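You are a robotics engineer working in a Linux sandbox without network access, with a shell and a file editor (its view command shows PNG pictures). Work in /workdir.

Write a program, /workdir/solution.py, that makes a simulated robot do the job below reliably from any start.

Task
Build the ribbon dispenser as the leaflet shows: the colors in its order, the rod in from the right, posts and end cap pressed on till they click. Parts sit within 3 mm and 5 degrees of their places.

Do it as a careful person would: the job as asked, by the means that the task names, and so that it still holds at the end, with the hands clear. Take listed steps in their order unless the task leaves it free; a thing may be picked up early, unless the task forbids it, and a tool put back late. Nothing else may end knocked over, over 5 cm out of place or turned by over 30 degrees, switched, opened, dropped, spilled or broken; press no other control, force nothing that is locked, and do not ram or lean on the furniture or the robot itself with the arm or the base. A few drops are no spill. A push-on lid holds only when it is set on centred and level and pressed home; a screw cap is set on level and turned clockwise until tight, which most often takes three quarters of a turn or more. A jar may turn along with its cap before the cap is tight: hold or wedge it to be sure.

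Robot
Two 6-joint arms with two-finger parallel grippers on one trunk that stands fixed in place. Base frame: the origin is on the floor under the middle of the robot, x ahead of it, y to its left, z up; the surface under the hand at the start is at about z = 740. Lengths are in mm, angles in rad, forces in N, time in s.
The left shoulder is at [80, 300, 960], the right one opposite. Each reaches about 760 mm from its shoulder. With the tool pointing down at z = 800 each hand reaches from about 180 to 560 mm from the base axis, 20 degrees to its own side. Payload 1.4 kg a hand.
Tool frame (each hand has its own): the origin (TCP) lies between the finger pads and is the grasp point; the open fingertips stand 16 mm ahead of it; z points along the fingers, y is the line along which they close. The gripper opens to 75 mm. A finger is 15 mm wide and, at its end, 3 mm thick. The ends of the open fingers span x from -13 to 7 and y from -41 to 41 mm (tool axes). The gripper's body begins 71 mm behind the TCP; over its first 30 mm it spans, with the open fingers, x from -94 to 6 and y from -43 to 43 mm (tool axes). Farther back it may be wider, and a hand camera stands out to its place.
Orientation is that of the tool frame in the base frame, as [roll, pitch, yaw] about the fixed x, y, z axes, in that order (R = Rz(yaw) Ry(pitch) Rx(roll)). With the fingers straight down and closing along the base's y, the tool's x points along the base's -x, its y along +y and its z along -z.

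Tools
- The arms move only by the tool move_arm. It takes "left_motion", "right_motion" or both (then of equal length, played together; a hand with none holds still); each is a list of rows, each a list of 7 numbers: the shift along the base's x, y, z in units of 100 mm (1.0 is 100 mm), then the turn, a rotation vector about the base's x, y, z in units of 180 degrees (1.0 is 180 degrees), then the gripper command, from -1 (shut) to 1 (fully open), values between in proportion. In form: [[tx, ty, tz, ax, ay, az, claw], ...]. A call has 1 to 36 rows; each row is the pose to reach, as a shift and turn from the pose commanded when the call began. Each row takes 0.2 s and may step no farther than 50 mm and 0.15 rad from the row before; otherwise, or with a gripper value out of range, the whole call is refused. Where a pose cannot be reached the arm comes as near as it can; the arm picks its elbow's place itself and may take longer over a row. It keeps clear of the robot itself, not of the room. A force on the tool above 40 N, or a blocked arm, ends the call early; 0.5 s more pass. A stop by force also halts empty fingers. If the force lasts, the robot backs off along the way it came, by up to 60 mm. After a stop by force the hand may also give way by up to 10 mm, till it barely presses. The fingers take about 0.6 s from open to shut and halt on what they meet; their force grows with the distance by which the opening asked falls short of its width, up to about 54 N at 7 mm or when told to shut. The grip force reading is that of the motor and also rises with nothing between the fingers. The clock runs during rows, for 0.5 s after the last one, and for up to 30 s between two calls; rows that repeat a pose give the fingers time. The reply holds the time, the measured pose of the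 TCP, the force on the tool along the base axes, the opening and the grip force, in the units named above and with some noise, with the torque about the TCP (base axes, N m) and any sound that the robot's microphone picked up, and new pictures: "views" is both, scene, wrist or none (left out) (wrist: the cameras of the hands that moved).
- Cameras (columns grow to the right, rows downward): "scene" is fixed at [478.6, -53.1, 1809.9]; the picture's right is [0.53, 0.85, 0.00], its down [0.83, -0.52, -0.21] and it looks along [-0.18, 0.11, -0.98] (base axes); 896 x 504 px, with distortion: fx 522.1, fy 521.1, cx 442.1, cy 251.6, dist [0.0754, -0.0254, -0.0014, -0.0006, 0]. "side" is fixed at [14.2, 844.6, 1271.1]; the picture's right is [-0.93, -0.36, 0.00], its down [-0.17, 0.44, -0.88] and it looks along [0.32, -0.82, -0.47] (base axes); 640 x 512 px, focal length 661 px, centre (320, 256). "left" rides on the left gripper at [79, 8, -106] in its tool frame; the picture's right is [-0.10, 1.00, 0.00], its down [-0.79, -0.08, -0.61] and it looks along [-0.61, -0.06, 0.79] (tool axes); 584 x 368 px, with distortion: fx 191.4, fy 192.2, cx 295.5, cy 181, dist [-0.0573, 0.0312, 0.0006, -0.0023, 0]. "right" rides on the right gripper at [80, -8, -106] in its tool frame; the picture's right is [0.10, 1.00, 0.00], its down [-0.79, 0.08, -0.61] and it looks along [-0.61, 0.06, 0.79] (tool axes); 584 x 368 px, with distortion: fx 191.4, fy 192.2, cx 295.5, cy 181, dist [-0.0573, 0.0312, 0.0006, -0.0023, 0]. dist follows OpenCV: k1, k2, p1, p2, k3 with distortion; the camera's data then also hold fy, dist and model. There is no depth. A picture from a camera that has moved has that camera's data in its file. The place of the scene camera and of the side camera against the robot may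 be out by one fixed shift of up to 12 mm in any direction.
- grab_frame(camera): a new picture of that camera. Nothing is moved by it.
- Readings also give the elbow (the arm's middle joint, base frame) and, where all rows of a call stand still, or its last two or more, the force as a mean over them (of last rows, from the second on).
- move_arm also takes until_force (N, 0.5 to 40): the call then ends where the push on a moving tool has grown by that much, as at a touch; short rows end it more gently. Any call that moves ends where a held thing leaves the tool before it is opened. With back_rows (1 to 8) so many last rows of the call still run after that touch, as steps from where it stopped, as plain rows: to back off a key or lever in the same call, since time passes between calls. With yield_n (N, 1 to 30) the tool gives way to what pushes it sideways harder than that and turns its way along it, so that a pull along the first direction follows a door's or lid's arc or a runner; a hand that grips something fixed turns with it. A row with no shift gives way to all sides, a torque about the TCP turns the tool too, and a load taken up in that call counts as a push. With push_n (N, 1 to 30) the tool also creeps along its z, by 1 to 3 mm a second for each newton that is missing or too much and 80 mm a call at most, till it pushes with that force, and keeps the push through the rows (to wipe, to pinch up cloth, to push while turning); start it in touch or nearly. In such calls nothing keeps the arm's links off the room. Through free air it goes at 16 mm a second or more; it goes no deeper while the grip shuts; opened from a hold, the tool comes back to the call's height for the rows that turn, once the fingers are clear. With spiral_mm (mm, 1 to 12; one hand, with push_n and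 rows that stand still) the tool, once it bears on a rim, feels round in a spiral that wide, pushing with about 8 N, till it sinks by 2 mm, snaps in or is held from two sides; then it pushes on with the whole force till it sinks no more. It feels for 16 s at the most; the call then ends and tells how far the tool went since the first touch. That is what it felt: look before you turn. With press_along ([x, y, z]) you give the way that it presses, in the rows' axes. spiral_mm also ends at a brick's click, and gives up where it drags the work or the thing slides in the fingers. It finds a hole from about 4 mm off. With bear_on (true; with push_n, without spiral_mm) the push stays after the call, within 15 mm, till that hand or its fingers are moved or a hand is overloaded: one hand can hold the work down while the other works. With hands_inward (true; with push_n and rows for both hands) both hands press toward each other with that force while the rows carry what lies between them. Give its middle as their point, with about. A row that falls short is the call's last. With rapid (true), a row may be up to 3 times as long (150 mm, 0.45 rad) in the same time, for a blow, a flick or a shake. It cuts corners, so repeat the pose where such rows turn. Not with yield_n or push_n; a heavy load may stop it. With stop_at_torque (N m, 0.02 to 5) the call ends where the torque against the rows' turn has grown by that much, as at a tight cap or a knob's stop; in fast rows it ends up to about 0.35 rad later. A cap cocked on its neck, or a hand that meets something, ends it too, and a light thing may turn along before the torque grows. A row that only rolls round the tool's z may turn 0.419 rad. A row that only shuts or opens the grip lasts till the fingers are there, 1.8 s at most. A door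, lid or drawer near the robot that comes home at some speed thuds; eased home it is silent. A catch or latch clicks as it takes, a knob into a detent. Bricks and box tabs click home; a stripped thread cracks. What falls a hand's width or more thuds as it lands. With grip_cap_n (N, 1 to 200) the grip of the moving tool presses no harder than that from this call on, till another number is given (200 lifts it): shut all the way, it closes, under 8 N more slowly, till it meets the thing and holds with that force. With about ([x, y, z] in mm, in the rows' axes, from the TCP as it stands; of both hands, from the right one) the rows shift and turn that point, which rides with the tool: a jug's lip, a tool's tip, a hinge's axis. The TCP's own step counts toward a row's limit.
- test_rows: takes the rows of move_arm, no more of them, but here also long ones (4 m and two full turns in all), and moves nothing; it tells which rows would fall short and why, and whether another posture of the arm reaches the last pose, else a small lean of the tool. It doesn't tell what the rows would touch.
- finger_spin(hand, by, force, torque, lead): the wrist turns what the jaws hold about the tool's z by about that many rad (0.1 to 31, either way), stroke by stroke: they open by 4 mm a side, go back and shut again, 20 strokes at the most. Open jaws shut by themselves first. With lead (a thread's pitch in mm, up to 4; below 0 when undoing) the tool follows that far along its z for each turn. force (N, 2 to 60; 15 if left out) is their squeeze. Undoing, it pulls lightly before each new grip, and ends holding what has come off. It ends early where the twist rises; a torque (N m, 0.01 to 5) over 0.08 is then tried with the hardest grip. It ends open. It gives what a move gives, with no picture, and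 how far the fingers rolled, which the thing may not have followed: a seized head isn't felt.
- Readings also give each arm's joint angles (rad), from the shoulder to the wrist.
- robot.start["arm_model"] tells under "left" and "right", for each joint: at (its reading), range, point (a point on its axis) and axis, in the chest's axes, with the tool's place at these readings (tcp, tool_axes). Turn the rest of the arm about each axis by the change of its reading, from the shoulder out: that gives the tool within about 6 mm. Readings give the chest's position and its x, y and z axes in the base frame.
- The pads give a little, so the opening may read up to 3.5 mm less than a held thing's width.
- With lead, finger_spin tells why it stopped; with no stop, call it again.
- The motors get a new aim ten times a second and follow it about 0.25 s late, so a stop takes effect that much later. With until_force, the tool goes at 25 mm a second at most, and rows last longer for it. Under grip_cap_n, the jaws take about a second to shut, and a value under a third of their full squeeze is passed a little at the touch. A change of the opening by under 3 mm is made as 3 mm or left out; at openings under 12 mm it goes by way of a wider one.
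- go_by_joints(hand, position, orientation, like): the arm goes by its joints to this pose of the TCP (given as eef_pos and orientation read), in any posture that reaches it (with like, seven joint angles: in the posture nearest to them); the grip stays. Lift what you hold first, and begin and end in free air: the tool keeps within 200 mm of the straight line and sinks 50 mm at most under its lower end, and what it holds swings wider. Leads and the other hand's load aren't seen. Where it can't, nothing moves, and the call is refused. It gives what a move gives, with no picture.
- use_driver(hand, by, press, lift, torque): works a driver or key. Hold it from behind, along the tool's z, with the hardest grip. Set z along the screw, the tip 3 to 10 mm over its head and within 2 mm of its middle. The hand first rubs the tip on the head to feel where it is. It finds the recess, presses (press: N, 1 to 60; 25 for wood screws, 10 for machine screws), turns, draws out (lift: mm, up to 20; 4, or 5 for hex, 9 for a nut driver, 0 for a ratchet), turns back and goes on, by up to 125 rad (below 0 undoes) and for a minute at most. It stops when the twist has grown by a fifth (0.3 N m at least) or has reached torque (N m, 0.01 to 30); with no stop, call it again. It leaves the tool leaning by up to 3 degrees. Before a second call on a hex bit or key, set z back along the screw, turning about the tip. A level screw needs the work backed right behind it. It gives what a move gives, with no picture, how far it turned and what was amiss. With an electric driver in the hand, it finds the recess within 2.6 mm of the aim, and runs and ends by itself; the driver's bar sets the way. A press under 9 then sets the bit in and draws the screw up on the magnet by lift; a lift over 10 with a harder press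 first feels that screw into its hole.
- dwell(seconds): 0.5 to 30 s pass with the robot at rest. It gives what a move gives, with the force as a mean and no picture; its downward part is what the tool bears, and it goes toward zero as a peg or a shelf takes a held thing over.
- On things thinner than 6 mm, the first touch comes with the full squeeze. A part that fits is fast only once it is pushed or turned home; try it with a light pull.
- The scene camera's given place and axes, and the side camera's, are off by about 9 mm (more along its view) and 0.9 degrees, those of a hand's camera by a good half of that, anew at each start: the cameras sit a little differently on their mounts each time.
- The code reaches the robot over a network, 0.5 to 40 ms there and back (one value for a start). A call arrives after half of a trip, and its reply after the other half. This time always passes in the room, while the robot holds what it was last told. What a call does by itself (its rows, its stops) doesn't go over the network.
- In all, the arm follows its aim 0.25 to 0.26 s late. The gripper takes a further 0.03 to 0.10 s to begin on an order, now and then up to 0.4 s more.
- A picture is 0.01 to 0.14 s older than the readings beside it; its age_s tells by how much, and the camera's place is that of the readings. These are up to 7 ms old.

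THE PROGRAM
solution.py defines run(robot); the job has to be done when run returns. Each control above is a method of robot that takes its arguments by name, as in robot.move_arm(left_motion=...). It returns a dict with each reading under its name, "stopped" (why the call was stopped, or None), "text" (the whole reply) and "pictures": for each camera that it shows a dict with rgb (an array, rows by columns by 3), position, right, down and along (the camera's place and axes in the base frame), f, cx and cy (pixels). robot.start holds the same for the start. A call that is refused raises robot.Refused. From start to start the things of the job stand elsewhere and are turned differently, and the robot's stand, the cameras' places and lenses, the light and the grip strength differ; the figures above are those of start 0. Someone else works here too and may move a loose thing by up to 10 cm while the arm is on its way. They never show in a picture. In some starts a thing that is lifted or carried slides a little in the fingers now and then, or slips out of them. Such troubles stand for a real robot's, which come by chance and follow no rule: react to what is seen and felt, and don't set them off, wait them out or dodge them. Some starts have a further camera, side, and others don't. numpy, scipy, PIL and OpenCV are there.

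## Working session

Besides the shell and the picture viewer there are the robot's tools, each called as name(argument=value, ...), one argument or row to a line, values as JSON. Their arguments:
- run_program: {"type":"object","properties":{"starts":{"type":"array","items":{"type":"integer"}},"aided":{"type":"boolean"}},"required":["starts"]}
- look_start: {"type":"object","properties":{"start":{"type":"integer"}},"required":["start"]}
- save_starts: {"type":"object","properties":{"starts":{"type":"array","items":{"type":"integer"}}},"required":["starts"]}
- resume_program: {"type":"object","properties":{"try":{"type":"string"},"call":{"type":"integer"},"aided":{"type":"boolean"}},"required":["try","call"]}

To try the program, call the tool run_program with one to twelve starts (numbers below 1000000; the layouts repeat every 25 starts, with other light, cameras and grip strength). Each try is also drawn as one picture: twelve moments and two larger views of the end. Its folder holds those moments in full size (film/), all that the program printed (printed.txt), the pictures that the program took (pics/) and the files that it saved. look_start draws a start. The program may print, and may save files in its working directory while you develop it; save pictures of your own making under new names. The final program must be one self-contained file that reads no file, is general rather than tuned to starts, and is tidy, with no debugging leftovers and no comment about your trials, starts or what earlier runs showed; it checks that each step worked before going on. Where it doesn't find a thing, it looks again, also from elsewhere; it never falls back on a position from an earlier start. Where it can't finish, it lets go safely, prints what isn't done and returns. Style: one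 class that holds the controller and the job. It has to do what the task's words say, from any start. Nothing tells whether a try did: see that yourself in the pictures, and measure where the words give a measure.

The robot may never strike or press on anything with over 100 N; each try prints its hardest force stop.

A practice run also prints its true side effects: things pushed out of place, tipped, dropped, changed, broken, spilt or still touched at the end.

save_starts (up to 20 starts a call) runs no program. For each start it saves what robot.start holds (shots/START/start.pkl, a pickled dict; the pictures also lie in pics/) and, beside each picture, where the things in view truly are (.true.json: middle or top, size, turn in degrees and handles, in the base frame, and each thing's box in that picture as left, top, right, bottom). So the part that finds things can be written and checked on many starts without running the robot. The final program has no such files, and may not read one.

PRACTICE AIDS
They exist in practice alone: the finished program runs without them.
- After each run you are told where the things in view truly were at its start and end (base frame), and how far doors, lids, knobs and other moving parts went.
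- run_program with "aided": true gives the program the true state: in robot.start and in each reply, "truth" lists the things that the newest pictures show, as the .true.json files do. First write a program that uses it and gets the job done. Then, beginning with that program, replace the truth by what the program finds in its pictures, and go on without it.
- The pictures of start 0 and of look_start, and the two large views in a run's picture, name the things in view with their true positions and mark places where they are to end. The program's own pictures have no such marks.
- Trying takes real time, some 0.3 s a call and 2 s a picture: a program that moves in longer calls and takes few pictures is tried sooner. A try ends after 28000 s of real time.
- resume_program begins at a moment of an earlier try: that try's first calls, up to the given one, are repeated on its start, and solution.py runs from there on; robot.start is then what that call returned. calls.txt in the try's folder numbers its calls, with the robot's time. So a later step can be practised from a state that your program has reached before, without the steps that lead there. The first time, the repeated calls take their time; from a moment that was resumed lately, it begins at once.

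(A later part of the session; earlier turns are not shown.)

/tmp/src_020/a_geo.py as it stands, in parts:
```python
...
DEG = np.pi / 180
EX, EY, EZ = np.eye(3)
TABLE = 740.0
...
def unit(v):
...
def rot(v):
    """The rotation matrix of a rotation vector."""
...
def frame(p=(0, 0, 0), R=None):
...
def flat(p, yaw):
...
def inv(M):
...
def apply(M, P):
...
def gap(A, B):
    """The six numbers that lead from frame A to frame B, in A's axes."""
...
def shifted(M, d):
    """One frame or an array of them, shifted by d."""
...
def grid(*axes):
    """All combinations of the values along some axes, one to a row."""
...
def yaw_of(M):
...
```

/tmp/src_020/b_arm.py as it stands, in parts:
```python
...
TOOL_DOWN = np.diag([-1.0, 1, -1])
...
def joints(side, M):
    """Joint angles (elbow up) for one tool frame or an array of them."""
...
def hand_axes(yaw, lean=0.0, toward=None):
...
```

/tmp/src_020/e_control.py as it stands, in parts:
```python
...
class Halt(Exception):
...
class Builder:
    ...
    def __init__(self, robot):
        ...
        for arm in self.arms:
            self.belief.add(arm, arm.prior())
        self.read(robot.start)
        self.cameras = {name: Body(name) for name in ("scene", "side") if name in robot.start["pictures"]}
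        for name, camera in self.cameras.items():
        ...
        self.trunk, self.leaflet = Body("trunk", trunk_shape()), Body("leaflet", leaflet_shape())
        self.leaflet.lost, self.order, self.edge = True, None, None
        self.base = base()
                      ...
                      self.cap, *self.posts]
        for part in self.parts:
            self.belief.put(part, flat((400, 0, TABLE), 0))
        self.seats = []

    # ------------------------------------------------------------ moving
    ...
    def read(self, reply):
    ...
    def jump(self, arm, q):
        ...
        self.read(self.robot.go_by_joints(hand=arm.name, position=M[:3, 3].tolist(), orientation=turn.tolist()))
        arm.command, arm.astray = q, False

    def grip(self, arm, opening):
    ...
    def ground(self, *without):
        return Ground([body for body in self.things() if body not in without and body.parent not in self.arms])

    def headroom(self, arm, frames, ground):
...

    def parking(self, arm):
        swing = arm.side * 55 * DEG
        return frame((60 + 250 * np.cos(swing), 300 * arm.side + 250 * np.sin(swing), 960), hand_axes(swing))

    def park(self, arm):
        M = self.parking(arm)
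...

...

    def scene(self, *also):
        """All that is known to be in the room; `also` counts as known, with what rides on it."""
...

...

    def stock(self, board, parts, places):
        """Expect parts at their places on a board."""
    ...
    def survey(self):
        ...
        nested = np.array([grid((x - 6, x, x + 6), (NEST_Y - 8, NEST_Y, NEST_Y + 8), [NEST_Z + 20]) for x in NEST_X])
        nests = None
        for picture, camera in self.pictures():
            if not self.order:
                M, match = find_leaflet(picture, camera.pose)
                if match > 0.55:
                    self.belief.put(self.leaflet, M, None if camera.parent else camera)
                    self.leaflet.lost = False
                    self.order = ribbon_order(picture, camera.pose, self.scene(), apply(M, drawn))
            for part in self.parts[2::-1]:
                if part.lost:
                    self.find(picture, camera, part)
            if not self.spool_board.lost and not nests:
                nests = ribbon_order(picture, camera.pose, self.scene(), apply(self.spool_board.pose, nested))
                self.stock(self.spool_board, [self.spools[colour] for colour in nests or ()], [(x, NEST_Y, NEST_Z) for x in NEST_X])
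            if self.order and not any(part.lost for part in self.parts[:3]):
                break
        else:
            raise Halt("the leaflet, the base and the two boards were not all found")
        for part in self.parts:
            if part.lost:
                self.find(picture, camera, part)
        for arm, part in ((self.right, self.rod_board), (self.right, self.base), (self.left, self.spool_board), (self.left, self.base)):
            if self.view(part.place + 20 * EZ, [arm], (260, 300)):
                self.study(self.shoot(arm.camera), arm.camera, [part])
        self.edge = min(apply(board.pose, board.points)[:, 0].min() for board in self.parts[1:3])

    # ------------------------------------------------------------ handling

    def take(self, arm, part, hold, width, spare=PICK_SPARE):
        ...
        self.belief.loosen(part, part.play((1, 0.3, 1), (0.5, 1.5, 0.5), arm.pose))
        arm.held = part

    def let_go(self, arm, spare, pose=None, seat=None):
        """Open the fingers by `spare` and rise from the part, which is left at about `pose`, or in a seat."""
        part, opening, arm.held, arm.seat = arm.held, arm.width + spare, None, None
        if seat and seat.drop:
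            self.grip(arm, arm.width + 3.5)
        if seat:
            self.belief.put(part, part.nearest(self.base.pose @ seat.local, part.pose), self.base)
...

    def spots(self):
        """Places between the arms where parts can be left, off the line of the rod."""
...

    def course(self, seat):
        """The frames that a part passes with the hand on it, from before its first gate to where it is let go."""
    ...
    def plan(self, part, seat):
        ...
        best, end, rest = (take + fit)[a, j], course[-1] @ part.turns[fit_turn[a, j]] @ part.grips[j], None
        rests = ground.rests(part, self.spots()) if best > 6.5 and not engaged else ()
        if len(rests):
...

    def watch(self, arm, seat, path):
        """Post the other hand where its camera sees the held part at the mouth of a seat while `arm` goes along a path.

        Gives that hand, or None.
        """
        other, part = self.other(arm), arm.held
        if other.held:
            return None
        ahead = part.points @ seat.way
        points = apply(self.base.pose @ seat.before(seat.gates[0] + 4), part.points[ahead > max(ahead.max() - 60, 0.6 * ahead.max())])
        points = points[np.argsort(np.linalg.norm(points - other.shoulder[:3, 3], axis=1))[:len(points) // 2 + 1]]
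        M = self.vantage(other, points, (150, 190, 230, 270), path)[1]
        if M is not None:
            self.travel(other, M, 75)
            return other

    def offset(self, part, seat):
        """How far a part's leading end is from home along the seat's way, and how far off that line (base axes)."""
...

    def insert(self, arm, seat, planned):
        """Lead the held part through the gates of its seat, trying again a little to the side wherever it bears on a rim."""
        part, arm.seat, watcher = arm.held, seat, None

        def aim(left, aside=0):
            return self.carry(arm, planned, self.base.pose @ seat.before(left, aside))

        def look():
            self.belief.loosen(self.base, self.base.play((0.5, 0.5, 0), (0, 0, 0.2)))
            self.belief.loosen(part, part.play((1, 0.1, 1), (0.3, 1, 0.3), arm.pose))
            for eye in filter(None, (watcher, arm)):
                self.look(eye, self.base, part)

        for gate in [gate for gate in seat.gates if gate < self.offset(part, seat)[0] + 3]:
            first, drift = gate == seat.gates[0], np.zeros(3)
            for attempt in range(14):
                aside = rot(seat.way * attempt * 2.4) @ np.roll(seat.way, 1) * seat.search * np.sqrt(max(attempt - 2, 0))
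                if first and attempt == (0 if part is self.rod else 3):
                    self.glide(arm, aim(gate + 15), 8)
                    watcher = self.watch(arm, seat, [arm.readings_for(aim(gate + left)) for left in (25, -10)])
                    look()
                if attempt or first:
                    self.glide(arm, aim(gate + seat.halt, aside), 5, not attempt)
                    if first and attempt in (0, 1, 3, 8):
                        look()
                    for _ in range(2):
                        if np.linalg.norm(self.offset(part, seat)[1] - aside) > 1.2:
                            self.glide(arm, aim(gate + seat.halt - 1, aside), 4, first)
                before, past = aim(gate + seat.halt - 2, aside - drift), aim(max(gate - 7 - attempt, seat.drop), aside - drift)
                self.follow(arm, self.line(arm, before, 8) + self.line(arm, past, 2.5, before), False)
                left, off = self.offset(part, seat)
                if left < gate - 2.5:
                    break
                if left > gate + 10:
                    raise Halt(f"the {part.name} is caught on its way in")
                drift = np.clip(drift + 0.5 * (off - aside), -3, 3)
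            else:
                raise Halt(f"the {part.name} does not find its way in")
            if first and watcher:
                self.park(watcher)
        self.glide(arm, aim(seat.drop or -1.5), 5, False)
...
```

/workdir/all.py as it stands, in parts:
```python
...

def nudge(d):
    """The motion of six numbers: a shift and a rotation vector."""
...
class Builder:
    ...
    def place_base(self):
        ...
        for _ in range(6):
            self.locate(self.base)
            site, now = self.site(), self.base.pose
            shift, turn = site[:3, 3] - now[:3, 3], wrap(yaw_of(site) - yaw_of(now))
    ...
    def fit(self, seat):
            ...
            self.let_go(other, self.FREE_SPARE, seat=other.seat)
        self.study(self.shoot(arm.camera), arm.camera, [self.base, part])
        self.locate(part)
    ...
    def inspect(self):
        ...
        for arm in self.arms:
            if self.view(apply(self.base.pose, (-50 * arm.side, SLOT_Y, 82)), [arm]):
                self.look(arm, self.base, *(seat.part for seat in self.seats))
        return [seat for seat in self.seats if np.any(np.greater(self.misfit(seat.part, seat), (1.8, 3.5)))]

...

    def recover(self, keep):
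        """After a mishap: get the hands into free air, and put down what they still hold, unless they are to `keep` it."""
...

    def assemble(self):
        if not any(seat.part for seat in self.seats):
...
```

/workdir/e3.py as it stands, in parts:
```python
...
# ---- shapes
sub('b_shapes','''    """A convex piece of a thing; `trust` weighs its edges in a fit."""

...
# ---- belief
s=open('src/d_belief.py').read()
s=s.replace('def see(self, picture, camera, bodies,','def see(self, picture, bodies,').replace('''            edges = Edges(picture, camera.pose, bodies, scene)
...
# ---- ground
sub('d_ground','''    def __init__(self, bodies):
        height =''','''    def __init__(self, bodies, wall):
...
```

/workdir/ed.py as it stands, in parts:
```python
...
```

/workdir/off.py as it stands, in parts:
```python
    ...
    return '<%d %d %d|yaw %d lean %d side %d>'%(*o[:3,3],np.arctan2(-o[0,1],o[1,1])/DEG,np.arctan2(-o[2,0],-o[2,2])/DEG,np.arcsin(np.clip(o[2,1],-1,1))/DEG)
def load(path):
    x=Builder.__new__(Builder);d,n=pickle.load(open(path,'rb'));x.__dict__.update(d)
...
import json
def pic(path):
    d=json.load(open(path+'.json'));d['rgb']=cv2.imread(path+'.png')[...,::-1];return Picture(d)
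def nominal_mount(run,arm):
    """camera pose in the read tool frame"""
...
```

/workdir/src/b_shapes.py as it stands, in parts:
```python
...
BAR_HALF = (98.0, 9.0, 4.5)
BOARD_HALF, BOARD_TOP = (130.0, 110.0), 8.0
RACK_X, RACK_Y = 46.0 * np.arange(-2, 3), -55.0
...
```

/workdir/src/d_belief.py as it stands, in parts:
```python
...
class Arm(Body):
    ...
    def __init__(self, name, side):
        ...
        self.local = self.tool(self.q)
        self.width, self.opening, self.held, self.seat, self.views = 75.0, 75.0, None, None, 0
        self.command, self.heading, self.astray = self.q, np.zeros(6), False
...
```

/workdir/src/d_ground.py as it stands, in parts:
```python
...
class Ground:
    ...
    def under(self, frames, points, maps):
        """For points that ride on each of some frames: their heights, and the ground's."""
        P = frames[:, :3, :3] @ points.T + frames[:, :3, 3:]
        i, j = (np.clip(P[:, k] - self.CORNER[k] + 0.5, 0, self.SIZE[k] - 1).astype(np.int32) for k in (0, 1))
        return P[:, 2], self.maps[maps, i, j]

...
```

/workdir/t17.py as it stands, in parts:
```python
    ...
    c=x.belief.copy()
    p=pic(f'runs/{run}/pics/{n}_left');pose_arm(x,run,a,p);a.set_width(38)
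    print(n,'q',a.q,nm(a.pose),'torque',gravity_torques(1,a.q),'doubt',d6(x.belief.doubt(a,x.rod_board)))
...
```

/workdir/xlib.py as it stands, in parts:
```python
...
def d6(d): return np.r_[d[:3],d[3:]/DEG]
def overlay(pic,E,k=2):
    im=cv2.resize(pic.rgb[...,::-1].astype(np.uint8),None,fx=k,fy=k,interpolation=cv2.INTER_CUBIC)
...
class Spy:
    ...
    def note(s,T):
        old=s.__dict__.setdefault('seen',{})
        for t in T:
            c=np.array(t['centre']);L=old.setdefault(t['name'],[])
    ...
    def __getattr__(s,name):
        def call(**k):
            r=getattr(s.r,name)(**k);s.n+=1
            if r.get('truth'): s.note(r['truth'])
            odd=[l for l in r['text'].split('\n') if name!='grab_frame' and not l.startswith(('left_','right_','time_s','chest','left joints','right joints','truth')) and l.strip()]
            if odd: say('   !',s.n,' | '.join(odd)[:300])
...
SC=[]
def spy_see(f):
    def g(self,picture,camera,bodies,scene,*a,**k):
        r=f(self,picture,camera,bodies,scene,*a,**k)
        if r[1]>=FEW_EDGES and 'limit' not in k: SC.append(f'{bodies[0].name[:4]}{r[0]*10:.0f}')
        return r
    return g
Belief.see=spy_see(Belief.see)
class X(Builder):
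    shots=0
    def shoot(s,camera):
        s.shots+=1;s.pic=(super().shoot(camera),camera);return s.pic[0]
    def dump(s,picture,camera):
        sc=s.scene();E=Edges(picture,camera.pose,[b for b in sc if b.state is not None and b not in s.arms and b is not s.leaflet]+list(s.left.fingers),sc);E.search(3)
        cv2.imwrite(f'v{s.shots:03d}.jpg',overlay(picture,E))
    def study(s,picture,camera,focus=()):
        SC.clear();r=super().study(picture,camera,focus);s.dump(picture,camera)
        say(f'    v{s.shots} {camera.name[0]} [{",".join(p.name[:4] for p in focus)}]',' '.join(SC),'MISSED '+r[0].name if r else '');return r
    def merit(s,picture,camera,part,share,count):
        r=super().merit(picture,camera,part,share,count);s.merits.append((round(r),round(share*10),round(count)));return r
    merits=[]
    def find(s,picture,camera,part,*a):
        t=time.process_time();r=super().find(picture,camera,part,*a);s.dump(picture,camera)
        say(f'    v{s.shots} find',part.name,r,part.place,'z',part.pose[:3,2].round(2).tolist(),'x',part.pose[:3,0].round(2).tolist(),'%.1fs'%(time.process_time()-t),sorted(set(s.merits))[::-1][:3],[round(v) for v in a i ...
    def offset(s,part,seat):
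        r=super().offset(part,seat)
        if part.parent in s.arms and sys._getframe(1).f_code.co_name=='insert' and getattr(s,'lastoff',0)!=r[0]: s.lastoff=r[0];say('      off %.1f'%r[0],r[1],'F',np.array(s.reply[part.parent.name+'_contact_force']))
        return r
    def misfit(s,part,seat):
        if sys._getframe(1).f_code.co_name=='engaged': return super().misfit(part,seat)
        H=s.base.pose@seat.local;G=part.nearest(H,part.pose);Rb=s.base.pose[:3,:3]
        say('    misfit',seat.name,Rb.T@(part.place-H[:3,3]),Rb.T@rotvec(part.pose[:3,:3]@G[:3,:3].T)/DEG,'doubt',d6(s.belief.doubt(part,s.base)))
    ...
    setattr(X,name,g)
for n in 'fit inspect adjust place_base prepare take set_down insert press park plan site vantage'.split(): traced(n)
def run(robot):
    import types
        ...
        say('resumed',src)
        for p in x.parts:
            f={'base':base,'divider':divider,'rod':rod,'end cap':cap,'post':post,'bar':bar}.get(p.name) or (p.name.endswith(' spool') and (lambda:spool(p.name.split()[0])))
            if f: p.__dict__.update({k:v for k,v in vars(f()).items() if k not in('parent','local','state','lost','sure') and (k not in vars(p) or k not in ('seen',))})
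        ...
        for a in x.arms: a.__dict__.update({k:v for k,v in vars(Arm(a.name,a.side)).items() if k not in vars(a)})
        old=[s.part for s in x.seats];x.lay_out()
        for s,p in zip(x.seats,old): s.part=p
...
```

```bash
cd /workdir && cat > e4.py <<'E'
from ed import *
f='e_control'
sub(f,'''            self.belief.add(arm, arm.prior())
''','''            self.belief.add(arm, arm.prior())
        self.hands = [body for arm in self.arms for body in [arm] + arm.fingers]
''')
sub(f,'self.leaflet.lost, self.order, self.edge = True, None, None','self.leaflet.lost, self.order, self.edge, self.wall = True, None, None, -540.0')
sub(f,'''        arm.command, arm.astray = q, False
''','''        if self.reply["stopped"]:
            arm.command, arm.astray = arm.q, True
            raise Halt(self.reply["stopped"])
        arm.command, arm.astray = q, False
''')
sub(f,'''        return Ground([body for body in self.things() if body not in without and body.parent not in self.arms])
''','''        """The ground that the hands keep clear of; a fallen part that is not yet located may be anywhere near its last place."""
        doubts = [Body("doubt", [box((-110, 110), (-110, 110), (0, 75), "unknown")], flat((*part.place[:2], TABLE), 0))
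                  for part in self.parts if part.stray and not part.sure and part not in without]
        return Ground([body for body in self.things() if body not in without and body.parent not in self.arms] + doubts, self.wall)
''')
between(f,'    def parking(self, arm):','    def park(self','''    def parking(self, arm):
        swing, radius = (55 * DEG, 250) if arm is self.left else (-30 * DEG, 205)
        return frame(arm.shoulder[:3, 3] + rot(EZ * swing) @ (radius, 0, 10), hand_axes(swing))

''')
between(f,'    def scene(self, *also):','    def stock(self','''    def scene(self, picture, *also):
        """All that is known to be in the room of a picture; `also` counts as known, with what rides on it."""
        things = self.things()
        things += [part for part in self.parts if part not in things and (part in also or part.parent in also and not part.lost)]
        return things + picture.hands

    def shoot(self, camera):
        picture = Picture(self.robot.grab_frame(camera=camera.name)["pictures"][camera.name], camera, self.hands)
        arm = camera.parent
        if arm and arm.views < 6 and not arm.held:
            arm.views += 1
            self.belief.see(picture, arm.fingers, self.scene(picture))
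        return picture

    def merit(self, picture, part, share, count):
        """How much of a picture speaks for a part where it is believed to be, given the share of its edges that was found."""
        return count * (2 * share - 1) + colour_gain(picture, part, [body for body in self.scene(picture) if body is not part])

    def suppose(self, pictures, part, M, ground):
        """Try a guess at a part's frame against some pictures, and give its merit. With only one, the part has to lie on the ground."""
        group = [part] + [body for body in self.things() + self.parts if body.parent is part and not body.lost]
        group = list(dict.fromkeys(group))

        def fit(M, shift, turn, pictures, limit):
            self.belief.put(part, M)
            self.belief.loosen(part, part.play(shift, turn))
            return [self.belief.see(picture, group, self.scene(picture, part), limit=limit if picture is pictures[0] else 5 * limit)
                    for picture in pictures]

        spread = ((6, 6, 0.1), (0.03, 0.03, 4), pictures[:1], 8.0) if part.level else ((4, 4, 2), (3, 3, 12), pictures[:1], 4.5)
        if fit(M, *spread)[0][0] < 0.5:
            return 0.0
        if part.level:
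            fits = fit(flat((*part.place[:2], TABLE), yaw_of(part.pose)), (40, 40, 0.1), (0.03, 0.03, 5), pictures, 4.5)
        elif len(pictures) == 1:
            fits = fit(ground.landing(part, unit(part.place - pictures[0].camera.place)), (15, 15, 0.5), (1.5, 1.5, 8), pictures, 4.5)
        else:
            fit(part.pose, 12, 12, pictures, 6.0)
            fits = fit(part.pose, 2, 3, pictures, 4.5)
        if max(share for share, _ in fits) < 0.55:
            return 0.0
        return sum(self.merit(picture, part, *found) for picture, found in zip(pictures, fits))

    def find(self, pictures, part, beat=4.0, within=np.inf):
        """Search pictures for a part, `within` so many mm of where it was, with more than a given merit. Gives whether it was found."""
        twins = [body.place for body in self.things() if body.name == part.name and body is not part]
        was, ground, before, best = part.pose, self.ground(part), self.belief.copy(), None
        for k, picture in enumerate(pictures):
            frames = guesses(picture, part, [body for body in self.scene(picture) if part not in body.line()])
            for M in [was][:len(pictures) - 1] + [M for M in frames if np.linalg.norm((M - was)[:2, 3]) < within][:40]:
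                merit = self.suppose(pictures[k:] + pictures[:k], part, M, ground)
                if merit > beat and all(np.linalg.norm(part.place - twin) > 12 for twin in twins):
                    beat, best = merit, self.belief.copy()
                self.belief.restore(before)
        if best:
            self.belief.restore(best)
            part.lost, part.sure = False, len(pictures) > 1 or not part.stray and np.linalg.norm(part.place - picture.camera.place) < 330
        return best is not None

    def check(self, picture, part):
        """Whether a picture bears out where a part is. One that fails once is unsure, and lost if it fails again."""
        scene = self.scene(picture)
        if part.parent in self.arms:
            if part is not self.rod or picture.camera.parent is not part.parent:
                for size in (1, 3):
                    slack = part.play((4, 0.3 / size, 4), (0.5 / size, 8, 0.5 / size), part.parent.pose) * size
                    if self.belief.confirm(picture, part, scene, slack)[0] >= 0.5:
                        break
            return True
        share, count = self.belief.confirm(picture, part, scene, self.slack(part))
        if part.sure and (share >= 0.42 or count < 3 * FEW_EDGES):
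            return True
        if part.sure and not part.level:
            part.sure = False
            return False
        part.stray |= share < 0.5 and not part.level
        if self.find([picture], part, 1.3 * max(self.merit(picture, part, share, count), 0) + 4, 30 if share >= 0.5 else np.inf):
            return part.sure
        part.lost = share < 0.5 and count > 3 * FEW_EDGES and not part.sure
        part.sure = share >= 0.5
        return part.sure

    def study(self, picture, focus=()):
        """Fit everything to a picture, and check the parts in `focus`. Gives those of them that fail."""
        missed = []
        for part in self.parts:
            if part in focus and not part.lost:
                missed += [] if self.check(picture, part) else [part]
            elif part in self.things() and (part.sure or part.level) and not (part is self.rod and part.parent in self.arms):
                scene = self.scene(picture)
                share, count = self.belief.see(picture, [part], scene)
                if part.level and share < 0.3 and count > 60 and self.belief.confirm(picture, part, scene, self.slack(part))[0] < 0.5:
                    self.find([picture], part, 20)
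        return missed

    def slack(self, part):
        return part.play((7, 7, 0.05), (0.01, 0.01, 3)) if part.level else part.play((5, 5, 2), (4, 4, 8))

    def look(self, arm, *focus):
        for part in self.study(self.shoot(arm.camera), focus):
            raise Halt(f"the {part.name} is not where it was")

    def vantage(self, arm, points, far, subject=None, shun=(), partner=None):
        """The cost and the frame of the best place from which a hand's camera sees some points on a subject, so `far` away.

        It would rather not look along the directions in `shun`, and keeps clear of the other arm on its path `partner`.
        """
        target, other, ground = np.mean(points, 0), self.other(arm), self.ground()
        *turns, slant, aside = self.random.uniform((-180, -50, -20, 8, -35), (180, 0, 20, 36, 35), (4000, 5)).T * DEG
        distance, frames = self.random.uniform(*far, len(slant)), np.tile(np.eye(4), (len(slant), 1, 1))
        frames[:, :3, :3] = Rotation.from_euler("ZYX", np.transpose(turns)).as_matrix() @ TOOL_DOWN
        sight = (frames[:, :3, :3] @ unit(np.c_[-np.tan(slant), np.tan(aside), np.ones_like(slant)])[..., None])[..., 0]
        frames[:, :3, 3] = target - frames[:, :3, :3] @ arm.camera.local[:3, 3] - distance[:, None] * sight
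        cost = ground.costs(arm, frames, 75, 75, steep=0.2) + np.abs(joints(arm.side, frames) - arm.q).max(1) / 2
        cost += distance / 120 + 2 * aside ** 2 + 4 * (slant - 0.4) ** 2 + sum(3 * (sight @ way) ** 2 for way in shun)
        good = np.flatnonzero(np.isfinite(cost))
        good = good[ground.clearance(frames[good], *hand_points(75, 75), WIDE) > 0]
        scene = [body for body in self.things() + self.hands if body is not subject]
        best, here, looks = (np.inf, None), (arm.local, arm.width), 0
        for k in good[np.argsort(cost[good])]:
            if cost[k] >= best[0] or looks > 60:
                break
            if partner and self.distance(arm, [arm.readings_for(frames[k])], partner) < 30:
                continue
            if other.held and self.distance(arm, self.route(arm, frames[k], ground)) < 30:
                continue
            arm.local, looks = frames[k], looks + 1
            arm.set_width(75)
            sights = points - arm.camera.place
            hidden = np.mean(cast(scene, arm.camera.place, unit(sights))[0] < np.linalg.norm(sights, axis=1) - 8)
            best = min(best, (cost[k] + 5 * hidden, frames[k]), key=lambda option: option[0])
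            arm.local = here[0]
            arm.set_width(here[1])
        return best

    def view(self, point, arms=None, far=(170, 260), subject=None, shun=()):
        """Take the camera of a free hand to where it sees a point well. Gives a picture from there, or None."""
        points = point + grid((-12, 0, 12), (-12, 0, 12), [6])
        options = [(*self.vantage(arm, points, far, subject, shun), arm) for arm in arms or self.arms if not arm.held]
        _, M, arm = min(options, key=lambda option: option[0], default=(0, None, None))
        if M is not None:
            self.travel(arm, M, 75)
            return self.shoot(arm.camera)

    def pictures(self, near=None):
        """Pictures from one place after another, for as long as something is being searched."""
        spots = [None] + [np.array([x, y, TABLE]) for x in (400, 580) for y in (0, 300, -250)] + [None]
        for spot in spots if near is None else [near] + spots:
            if spot is None:
                for arm in self.arms:
                    self.park(arm)
                for camera in self.cameras.values():
                    picture = self.shoot(camera)
                    self.study(picture)
                    yield picture
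            elif picture := self.view(spot, far=(280, 350)):
                self.study(picture)
                yield picture

    def pinpoint(self, part):
        """Look at a part that may lie anyhow from three sides, and fit it to all of the pictures."""
        pictures, sights = [], []
        for _ in range(3):
            if picture := self.view(part.place, subject=part, shun=sights):
                self.study(picture)
                pictures.append(picture.freeze())
                sights.append(unit(part.place - picture.camera.place))
        part.lost = not self.find(pictures, part, 12, 90)
        self.belief.loosen(part, part.play(1, 0.5))

    def locate(self, part):
        """Make sure of where a part is, searching for it if it is lost."""
        search = self.pictures(np.r_[part.place[:2], TABLE + 10])
        for _ in range(6):
            if part.lost and not any(self.find([picture], part) for picture in search):
                break
            if part.stray and not part.sure:
                self.pinpoint(part)
            elif not part.sure and (picture := self.view(part.place, subject=part)):
                self.study(picture, [part])
            if part.sure:
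                return
        raise Halt(f"the {part.name} is nowhere to be seen")

''')
between(f,'        nests = None\n','    # ------------------------------------------------------------ handling','''        nests = None
        for picture in self.pictures():
            if not self.order:
                M, match = find_leaflet(picture)
                if match > 0.55:
                    self.belief.put(self.leaflet, M, None if picture.camera.parent else picture.camera)
                    self.leaflet.lost = False
                    self.order = ribbon_order(picture, self.scene(picture), apply(M, drawn))
            for part in self.parts[2::-1]:
                if part.lost:
                    self.find([picture], part)
            if not self.spool_board.lost and not nests:
                nests = ribbon_order(picture, self.scene(picture), apply(self.spool_board.pose, nested))
                self.stock(self.spool_board, [self.spools[colour] for colour in nests or ()], [(x, NEST_Y, NEST_Z) for x in NEST_X])
            if self.order and not any(part.lost for part in self.parts[:3]):
                break
        else:
            raise Halt("the leaflet, the base and the two boards were not all found")
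        for part in self.parts:
            if part.lost:
                self.find([picture], part)
        for arm, part in ((self.right, self.rod_board), (self.right, self.base), (self.left, self.spool_board), (self.left, self.base)):
            if picture := self.view(part.place + 20 * EZ, [arm], (260, 300), part):
                self.study(picture, [part])
        self.edge = min(apply(board.pose, board.points)[:, 0].min() for board in self.parts[1:3])
        self.wall = (self.spool_board.place + self.rod_board.place)[1] / 2 - BENCH_HALF

''')
sub('b_shapes','BOARD_HALF, BOARD_TOP = (130.0, 110.0), 8.0','BOARD_HALF, BOARD_TOP, BENCH_HALF = (130.0, 110.0), 8.0, 700.0')
sub(f,'''        arm.held = part

''','''        arm.held, arm.grasp, arm.mishaps = part, arm.width, 0

''')
sub('d_belief','self.width, self.opening, self.held, self.seat, self.views = 75.0, 75.0, None, None, 0','self.width, self.opening, self.views = 75.0, 75.0, 0\n        self.held, self.seat, self.grasp, self.mishaps = None, None, 0.0, 0')
sub(f,'''        part, opening, arm.held, arm.seat = arm.held, arm.width + spare, None, None
''','''        part, opening, arm.held, arm.seat = arm.held, arm.width + spare, None, None
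        if part:
            part.stray = False
''')
between(f,'    def spots(self):','    def course(self','''    def rests(self, part):
        """Some frames in which a part can be left for a while, away from the base and from the rod's way in."""
        spots = np.c_[self.random.uniform(10, 260, 900) + self.edge, self.random.normal((part.place + self.base.place)[1] / 2, 180, 900)]
        frames = np.array([flat((*spot, 0), self.random.uniform(0, 2 * np.pi)) @ stance for spot in spots for stance in part.stances])
        points = apply_all(frames, part.points)
        x, y = np.abs(apply(inv(self.base.pose), points)[..., :2] - (0, SLOT_Y)).transpose(2, 0, 1)
        free = (points[..., 0] > self.edge) & (np.abs(points[..., 1] - self.wall - BENCH_HALF) < BENCH_HALF - 100)
        free &= (y > 45) & ((x > BASE_HALF[0] + 25) | (y > BASE_HALF[1] + SLOT_Y + 20))
        return self.ground(part).rests(part, frames[free.all(1)])[:160]

''')
sub('a_geo','def nudge(d):','''def apply_all(frames, P):
    return P @ frames[:, :3, :3].transpose(0, 2, 1) + frames[:, None, :3, 3]


def nudge(d):''')
sub('d_ground','''        P = frames[:, :3, :3] @ points.T + frames[:, :3, 3:]
        i, j = (np.clip(P[:, k] - self.CORNER[k] + 0.5, 0, self.SIZE[k] - 1).astype(np.int32) for k in (0, 1))
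        return P[:, 2], self.maps[maps, i, j]''','''        P = apply_all(frames, points)
        i, j = (np.clip(P[..., k] - self.CORNER[k] + 0.5, 0, self.SIZE[k] - 1).astype(np.int32) for k in (0, 1))
        return P[..., 2], self.maps[maps, i, j]''')
sub(f,'rests = ground.rests(part, self.spots()) if','rests = self.rests(part) if')
between(f,'    def watch(self, arm, seat, path):','    def offset(self','''    def watch(self, arm, seat, path):
        """Post the other hand where its camera sees the held part from the side, at the mouth of a seat, while `arm` goes along a path.

        Gives that hand, or None.
        """
        other, part = self.other(arm), arm.held
        if other.held:
            return None
        ahead = (part.points @ part.pose[:3, :3].T) @ self.base.pose[:3, :3] @ seat.way
        points = apply(part.pose, part.points[ahead > max(ahead.max() - 60, 0.3 * ahead.max())])
        M = self.vantage(other, points, (140, 330), part, arm.pose[:3, ::2].T, path)[1]
        if M is not None:
            self.travel(other, M, 75)
            return other

''')
between(f,'    def insert(self, arm, seat, planned):',None,'''    def insert(self, arm, seat, planned):
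        """Lead the held part through the gates of its seat, trying again a little to the side wherever it bears on a rim.

        If there is a doubt about how it is held, the other hand's camera watches it at the first gate.
        """
        part, arm.seat, eyes = arm.held, seat, [arm]
        doubtful, watched, hold = part is self.rod or part.stray, False, part.local

        def aim(left, aside=0):
            return self.carry(arm, planned, self.base.pose @ seat.before(left, aside))

        def look():
            self.belief.loosen(self.base, self.base.play((0.5, 0.5, 0), (0, 0, 0.2)))
            self.belief.loosen(part, part.play((1, 0.1, 1), (0.3, 1, 0.3), arm.pose))
            for eye in eyes:
                self.look(eye, self.base, part)
            slid = gap(hold, part.nearest(part.local, hold))
            if np.linalg.norm(slid[:3]) > 15 or np.linalg.norm(slid[3:]) > 8 * DEG:
                part.stray = True
                raise Halt(f"the {part.name} has slid in the fingers")

        for gate in [gate for gate in seat.gates if gate < self.offset(part, seat)[0] + 3]:
            first, drift, halt = gate == seat.gates[0], np.zeros(3), gate + seat.halt
            for attempt in range(12):
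                aside = rot(seat.way * attempt * 2.4) @ np.roll(seat.way, 1) * seat.search * np.sqrt(max(attempt - 2, 0))
                if first and doubtful and not watched:
                    self.glide(arm, aim(halt + 12), 8, False)
                    watcher = self.watch(arm, seat, [arm.readings_for(aim(left)) for left in (halt + 15, gate - 10)])
                    eyes, watched = [arm] + [watcher] * bool(watcher), True
                    look()
                    halt = gate + seat.halt
                if attempt or first:
                    self.glide(arm, aim(halt, aside), 5, not attempt and not watched)
                    if first and attempt in (0, 1, 2, 4, 8):
                        look()
                    for _ in range(2):
                        if np.linalg.norm(self.offset(part, seat)[1] - aside) > 1.2:
                            self.glide(arm, aim(halt - 1, aside), 4, False)
                before, past = aim(halt - 2, aside - drift), aim(max(gate - 7 - attempt / 2, seat.drop), aside - drift)
                self.follow(arm, self.line(arm, before, 8) + self.line(arm, past, 2.5, before), False)
                left, off = self.offset(part, seat)
                if left < gate - 2.5:
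                    break
                if left > gate + 10 and (watched or not first):
                    raise Halt(f"the {part.name} is caught on its way in")
                drift, halt = np.clip(drift + 0.5 * (off - aside), -3, 3), max(gate, left) + seat.halt
                doubtful |= attempt > 0 or left > gate + 3
            else:
                raise Halt(f"the {part.name} does not find its way in")
            if len(eyes) > 1:
                self.park(eyes.pop())
        self.glide(arm, aim(seat.drop or -1.5), 5, False)
        if seat.drop:
            self.home_in(arm, aim(seat.drop), (1.5, 0.8, 3))

''')
f='f_job'
sub(f,'''        self.locate(self.base)
        arm = next(''','''        for part in self.parts:
            if part is self.base or part.stray:
                self.locate(part)
        arm = next(''')
sub(f,'self.study(self.shoot(arm.camera), arm.camera, [self.base, part])','self.study(self.shoot(arm.camera), [self.base, part])')
sub(f,'''            if self.view(apply(self.base.pose, (-50 * arm.side, SLOT_Y, 82)), [arm]):
                self.look(arm, self.base, *(seat.part for seat in self.seats))
''','''            if picture := self.view(apply(self.base.pose, (-50 * arm.side, SLOT_Y, 82)), [arm]):
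                for part in self.study(picture, [self.base] + [seat.part for seat in self.seats]):
                    self.locate(part)
''')
between(f,'    def recover(self, keep):','    def assemble(self):','''    def recover(self, patience):
        """After a mishap: get the hands into free air. They put down what they hold once it has seen more mishaps than `patience`."""
        if any(arm.held for arm in self.arms):
            self.read(self.robot.dwell(seconds=0.5))
        for arm in self.arms:
            part, seat = arm.held, arm.seat
            if part and arm.width < 0.6 * arm.grasp:
                self.belief.put(part, part.pose)
                arm.held, arm.seat, part.lost, part.sure, part.stray = None, None, True, False, not part.level
            elif part is self.base:
                self.leave_base(arm)
            elif seat and (seat.part or seat.clicked):
                self.relax(arm)
                self.let_go(arm, self.FREE_SPARE, seat=seat)
            elif seat:
                out = max(seat.gates[0] + 15 - self.offset(part, seat)[0], 5) * self.base.pose[:3, :3] @ -seat.way
                self.relax(arm)
                self.glide(arm, shifted(arm.pose, out), 8, False)
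                arm.seat = None
            if arm.astray:
                self.glide(arm, shifted(self.above(arm, arm.pose, self.ground()), 15 * EZ), 10, False)
                self.jump(arm, arm.q)
        for arm in self.arms:
            arm.mishaps += 1
            if arm.held and arm.mishaps > patience:
                self.rise(arm)
                rests = self.rests(arm.held)
                k, M = self.delivery(arm, rests[:, None], self.PICK_SPARE)
                self.set_down(arm, M, rests[k])

    def attempt(self, step, *arguments):
        """Do a step, trying again after each mishap."""
        for _ in range(8):
            try:
                self.recover(2 if step == self.fit else 0)
                return step(*arguments)
            except Halt as mishap:
                trouble = mishap
        raise trouble

    def build(self):
        for arm in self.arms:
            self.attempt(self.jump, arm, arm.readings_for(self.parking(arm)))
        self.attempt(self.survey)
        self.lay_out()
        self.assemble()

''')
E
python3 e4.py && python3 - <<'E'
import re
s=open('/workdir/xlib.py').read()
i=s.index('def spy_see');j=s.index('    def offset(')
s=s[:i]+'''def spy_see(f):
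    def g(self,picture,bodies,scene,*a,**k):
        r=f(self,picture,bodies,scene,*a,**k)
        if r[1]>=FEW_EDGES and 'limit' not in k: SC.append(f'{bodies[0].name[:4]}{r[0]*10:.0f}')
        return r
    return g
Belief.see=spy_see(Belief.see)
def light(s):
    idx={id(b):i for i,b in enumerate(s.belief.bodies)}
    return dict(cov=s.belief.cov.astype(np.float64),bodies=[(b.name,b.state,idx.get(id(b.parent)),b.local,{k:(v.copy() if isinstance(v,np.ndarray) else v) for k,v in vars(b).items() if k in('lost','sure','stray','faults','slack','q','width','opening')}) for b in s.belief.bodies],
      held=[a.held and s.parts.index(a.held) for a in s.arms],parts=[idx[id(p)] for p in s.parts],order=s.order,edge=s.edge,wall=s.wall,seated=[t.part and s.parts.index(t.part) for t in s.seats])
class X(Builder):
    shots=0
    def shoot(s,camera):
        s.shots+=1;p=super().shoot(camera);r=s.robot.last;d=dict(r['pictures'][camera.name]);d['rgb']=cv2.imencode('.png',np.asarray(d['rgb']))[1];p.number=s.shots
        pickle.dump((light(s),camera.name,d,r.get('truth'),dict(s.robot.latest)),open(f'snap{s.shots:03d}.pkl','wb'));return p
    def dump(s,picture):
        sc=s.scene(picture);E=Edges(picture,[b for b in sc if b.state is not None and b not in s.arms and b is not s.leaflet]+[picture.hands[1]],sc);E.search(3)
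        cv2.imwrite(f'v{picture.number:03d}.jpg',overlay(picture,E))
    def study(s,picture,focus=()):
        SC.clear();r=super().study(picture,focus);s.dump(picture)
        pickle.dump([s.parts.index(p) for p in focus],open(f'snap{picture.number:03d}.pkl','ab'))
        say(f'    v{s.shots} {picture.camera.name[0]} [{",".join(p.name[:4] for p in focus)}]',' '.join(SC),'MISSED '+r[0].name if r else '');return r
    def suppose(s,*a):
        r=super().suppose(*a);s.merits.append(round(r));return r
    merits=[]
    def find(s,pictures,part,*a):
        t=time.process_time();r=super().find(pictures,part,*a);[s.dump(p) for p in pictures]
        say(f'    v{s.shots} find{len(pictures)}',part.name,r,part.place,'z',part.pose[:3,2].round(2).tolist(),'x',part.pose[:3,0].round(2).tolist(),'%.1fs'%(time.process_time()-t),sorted(set(s.merits))[::-1][:3],[round(v) for v in a if v<1e4]);s.merits.clear();return r
'''+s[j:]
s=s.replace("r=getattr(s.r,name)(**k);s.n+=1","r=s.last=getattr(s.r,name)(**k);s.n+=1")
s=s.replace("        old=s.__dict__.setdefault('seen',{})\n","        old=s.__dict__.setdefault('seen',{});s.__dict__.setdefault('latest',{}).update({(t['name'],k):t for k,t in enumerate(T)} if 0 else {})\n")
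s=s.replace("s.__dict__.setdefault('latest',{}).update({(t['name'],k):t for k,t in enumerate(T)} if 0 else {})","s.latest={}")
s=s.replace("if name!='grab_frame' and not l.startswith((","if name!='grab_frame' and not l.startswith(('stops so far',")
s=s.replace("for n in 'fit inspect","for n in 'pinpoint fit inspect")
i=s.index("        for p in x.parts:\n            f={");j=s.index("        old=[s.part")
s=s[:i]+"        refresh(x)\n"+s[j:]
s=s.replace("def run(robot):",'''def refresh(x):
    x.__dict__.setdefault('hands',[body for arm in x.arms for body in [arm] + arm.fingers]);x.__dict__.setdefault('wall',(x.spool_board.place+x.rod_board.place)[1]/2-700 if x.edge else -540)
    for p in x.parts:
        f={'base':base,'divider':divider,'rod':rod,'end cap':cap,'post':post,'bar':bar,'spool board':lambda:Part('spool board',spool_board_shape()),'rod board':lambda:Part('rod board',rod_board_shape())}.get(p.name) or (lambda:spool(p.name.split()[0]))
        p.__dict__.update({k:v for k,v in vars(f()).items() if k not in('parent','local','state','lost','sure','stray') or k not in vars(p)})
    x.trunk.solids,x.leaflet.solids=trunk_shape(),leaflet_shape()
    for a in x.arms:
        n=Arm(a.name,a.side);a.__dict__.update({k:v for k,v in vars(n).items() if k not in vars(a) or k=='solids'})
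        for f,g in zip(a.fingers,n.fingers): f.solids=g.solids
def run(robot):''')
open('/workdir/xlib.py','w').write(s)
s=open('/workdir/off.py').read()
i=s.index("    for p in x.parts:\n        f=");j=s.index("    old=[s.part")
s=s[:i]+"    refresh(x)\n"+s[j:]
s=s.replace("def load(path):","_x=open('/workdir/xlib.py').read();exec(_x[_x.index('def refresh'):_x.index('def run(')])\ndef load(path):")
s=s.replace("old=[s.part for s in x.seats];x.lay_out()","old=[s.part for s in x.seats];x.order and x.lay_out()")
i=s.index("def overlay(")
s=s[:i]+'''def overlay(x,pic,out,k=2,bodies=None):
    sc=x.scene(pic);E=Edges(pic,bodies or [b for b in sc if b.state is not None and b not in x.arms and b is not x.leaflet],sc);E.search(3)
    im=cv2.resize(pic.rgb[...,::-1].astype(np.uint8),None,fx=k,fy=k,interpolation=cv2.INTER_CUBIC)
    o,s=E.match(np.zeros(len(E.pixel)),1.0)
    for p,ss in zip(E.pixel,s):
        q=(p+.5)*k-.5
        cv2.circle(im,tuple(np.round(q*16).astype(int)),14,(0,255,0) if ss>.5 else (0,200,255) if ss>.15 else (0,0,255),-1,cv2.LINE_AA,4)
    cv2.imwrite(out,im)
class Fake:
    def __init__(s,n): s.start=pickle.load(open('/workdir/shots/%d/start.pkl'%n,'rb'))
def snap(run,n,x=None):
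    """builder as it was just after picture n was taken; picture; focus; truth"""
    f=open(f'/workdir/runs/{run}/snap{n:03d}.pkl','rb');L,cam,d,truth,_=pickle.load(f)
    try: focus=pickle.load(f)
    except EOFError: focus=[]
    if x is None:
        r=Fake(int(run.split('start')[1])%25)
        if 'side' not in [b[0] for b in L['bodies']]: r.start['pictures'].pop('side',None)
        else: r.start['pictures'].setdefault('side',r.start['pictures']['scene'])
        x=Builder(r)
    B=x.belief
    if len(L['bodies'])>len(B.bodies): B.put(x.leaflet,np.eye(4))
    B.cov=L['cov'].copy()
    for b,(name,state,par,local,v) in zip(B.bodies,L['bodies']):
        assert b.name==name,(b.name,name);b.parent=None if par is None else B.bodies[par];b.local=local;b.__dict__.update({k:(w.copy() if isinstance(w,np.ndarray) else w) for k,w in v.items()})
    for a,h in zip(x.arms,L['held']): a.held=None if h is None else x.parts[h];a.set_width(a.width)
    x.order,x.edge,x.wall=L['order'],L['edge'],L['wall']
    if L['seated']:
        x.lay_out()
        for s,k in zip(x.seats,L['seated']): s.part=None if k is None else x.parts[k]
    d=dict(d);d['rgb']=cv2.imdecode(d['rgb'],1);c=(x.cameras|{a.name:a.camera for a in x.arms})[cam]
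    return x,Picture(d,c,x.hands),[x.parts[k] for k in focus],truth
'''
s=s.replace("def pic(path):","def pic(path,camera=None,hands=()):").replace("return Picture(d)\ndef nominal","return Picture(d,camera,hands)\ndef nominal")
open('/workdir/off.py','w').write(s)
E
sed -i 's/group = \[part\] + \[body for body in self.things() + self.parts if body.parent is part and not body.lost\]/group = [part] + [body for body in self.parts if body.parent is part and not body.lost]/; /group = list(dict.fromkeys(group))/d' src/e_control.py
cat > t22.py <<'E'
from off import *
run='018_start8';x=load(f'runs/{run}/state0222.pkl');a=x.right
print([ (a.name,a.readings_for(x.parking(a)),a.room(x.parking(a)[None]),a.balls(a.readings_for(x.parking(a))).T[1::2].T@(1,-1)) for a in x.arms][1])
for n,arm in (('348_right',x.right),('353_left',x.left)):
    p=pic(f'runs/{run}/pics/{n}',arm.camera,x.hands);pose_arm(x,run,arm,p);arm.set_width(38 if arm is x.right else 75);o=x.other(arm);x.belief.moved(o,o.readings_for(x.parking(o)))
    x.belief.loosen(x.base,x.base.play((8,8,0),(0,0,3)))
    for q in x.parts[2::-1]: print(x.belief.see(p,[q],x.scene(p)))
    x.belief.put(x.rod,flat((265,-193,740),95*DEG)@x.rod.stances[0]);x.belief.loosen(x.rod,x.rod.play((5,5,.3),(.3,.3,5)))
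    print(x.belief.see(p,[x.rod],x.scene(p)),x.rod.place,yaw_of(x.rod.pose)/DEG)
    x.rod.lost=True;t=time.time();print(x.find([p],x.rod),x.rod.place,yaw_of(x.rod.pose)/DEG,time.time()-t)
    overlay(x,p,f'tmp/{n}.png');cv2.imwrite(f'tmp/{n}m.png',cv2.resize(255*outlined(p,[b for b in x.scene(p) if b is not x.rod]),None,fx=2,fy=2))
E
python3 t22.py; rm -f tmp/a.png; python3 mont.py 2 0.65 tmp/a.png tmp/348_right.png tmp/353_left.png tmp/348_rightm.png tmp/353_leftm.png
```

```text
('right', array([-0.52, -0.1 ,  1.95,  1.29,  0.01, -0.06]), array([0.25]), array([-357.92, -354.58, -351.24, -347.89, -344.55, -344.55, -375.81, -407.07, -438.33, -469.59, -469.59, -469.59, -469.6 , -469.6 , -469.6 , -496.89, -444.06, -465.27,
       -492.48, -467.52, -457.16, -465.62, -407.33, -391.65, -408.27, -415.17, -449.54, -424.58, -457.16, -465.62, -400.17, -377.33]))
(np.float64(0.9084339686499556), np.float64(173.8481082960495))
(0.0, np.float64(0.0))
(np.float64(0.9093489209588932), np.float64(125.9058440571887))
(np.float64(0.7291486033705066), np.float64(61.47426143231183)) [ 264.29 -196.85  747.21] 89.69999003786742
False [ 264.29 -196.85  747.21] 89.69999003786742 0.9193742275238037
(np.float64(0.930871735224808), np.float64(171.94427864765572))
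(0.0, np.float64(0.0))
(np.float64(0.816937303865128), np.float64(136.97632057802593))Traceback (most recent call last):
  File "/workdir/t22.py", line 9, in <module>
    print(x.belief.see(p,[x.rod],x.scene(p)),x.rod.place,yaw_of(x.rod.pose)/DEG)
          ~~~~~~~~~~~~^^^^^^^^^^^^^^^^^^^^^^
  File "all.py", line 999, in see
    edges = Edges(picture, bodies, scene)
  File "all.py", line 509, in __init__
    own, streak = np.array([scene.index(b) for b in bodies])[self.body], self.girth > 0
                            ~~~~~~~~~~~^^^
ValueError: <<run_path>.Part object at 0x7f7ff49bafd0> is not in list
[ WARN:0@0.042] global loadsave.cpp:275 findDecoder imread_('tmp/353_leftm.png'): can't open/read file: check file path/integrity
Traceback (most recent call last):
  File "/workdir/mont.py", line 10, in <module>
    mont(sys.argv[4:],int(sys.argv[1]),sys.argv[3],float(sys.argv[2]))
    ~~~~^^^^^^^^^^^^^^^^^^^^^^^^^^^^^^^^^^^^^^^^^^^^^^^^^^^^^^^^^^^^^^
  File "/workdir/mont.py", line 4, in mont
    if s!=1: ims=[cv2.resize(i,None,fx=s,fy=s,interpolation=cv2.INTER_CUBIC if s>1 else cv2.INTER_AREA) for i in ims]
                  ~~~~~~~~~~^^^^^^^^^^^^^^^^^^^^^^^^^^^^^^^^^^^^^^^^^^^^^^^^^^^^^^^^^^^^^^^^^^^^^^^^^^^
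cv2.error: OpenCV(4.12.0) /io/opencv/modules/imgproc/src/resize.cpp:4208: error: (-215:Assertion failed) !ssize.empty() in function 'resize'
```

View /workdir/tmp/a.png

```text
The path /workdir/tmp/a.png does not exist. Please provide a valid path.
```

```bash
cd /workdir && sed -i '/^print(\[ (a.name/d; s/    overlay(x,p,f/    x.rod.lost=False;overlay(x,p,f/; s/print(x.belief.see(p,\[q\],x.scene(p)))/x.belief.see(p,[q],x.scene(p))/' t22.py && python3 t22.py; rm -f tmp/a.png; python3 mont.py 2 0.65 tmp/a.png tmp/348_right.png tmp/353_left.png tmp/348_rightm.png tmp/353_leftm.png
```

```text
(np.float64(0.7291486033705066), np.float64(61.47426143231183)) [ 264.29 -196.85  747.21] 89.69999003786742
False [ 264.29 -196.85  747.21] 89.69999003786742 0.9347271919250488
(np.float64(0.7659252097202215), np.float64(63.7165756051975)) [ 261.96 -193.08  747.23] 88.92943834241069
True [ 262.15 -196.79  747.29] 88.85499184445743 0.9185495376586914
```

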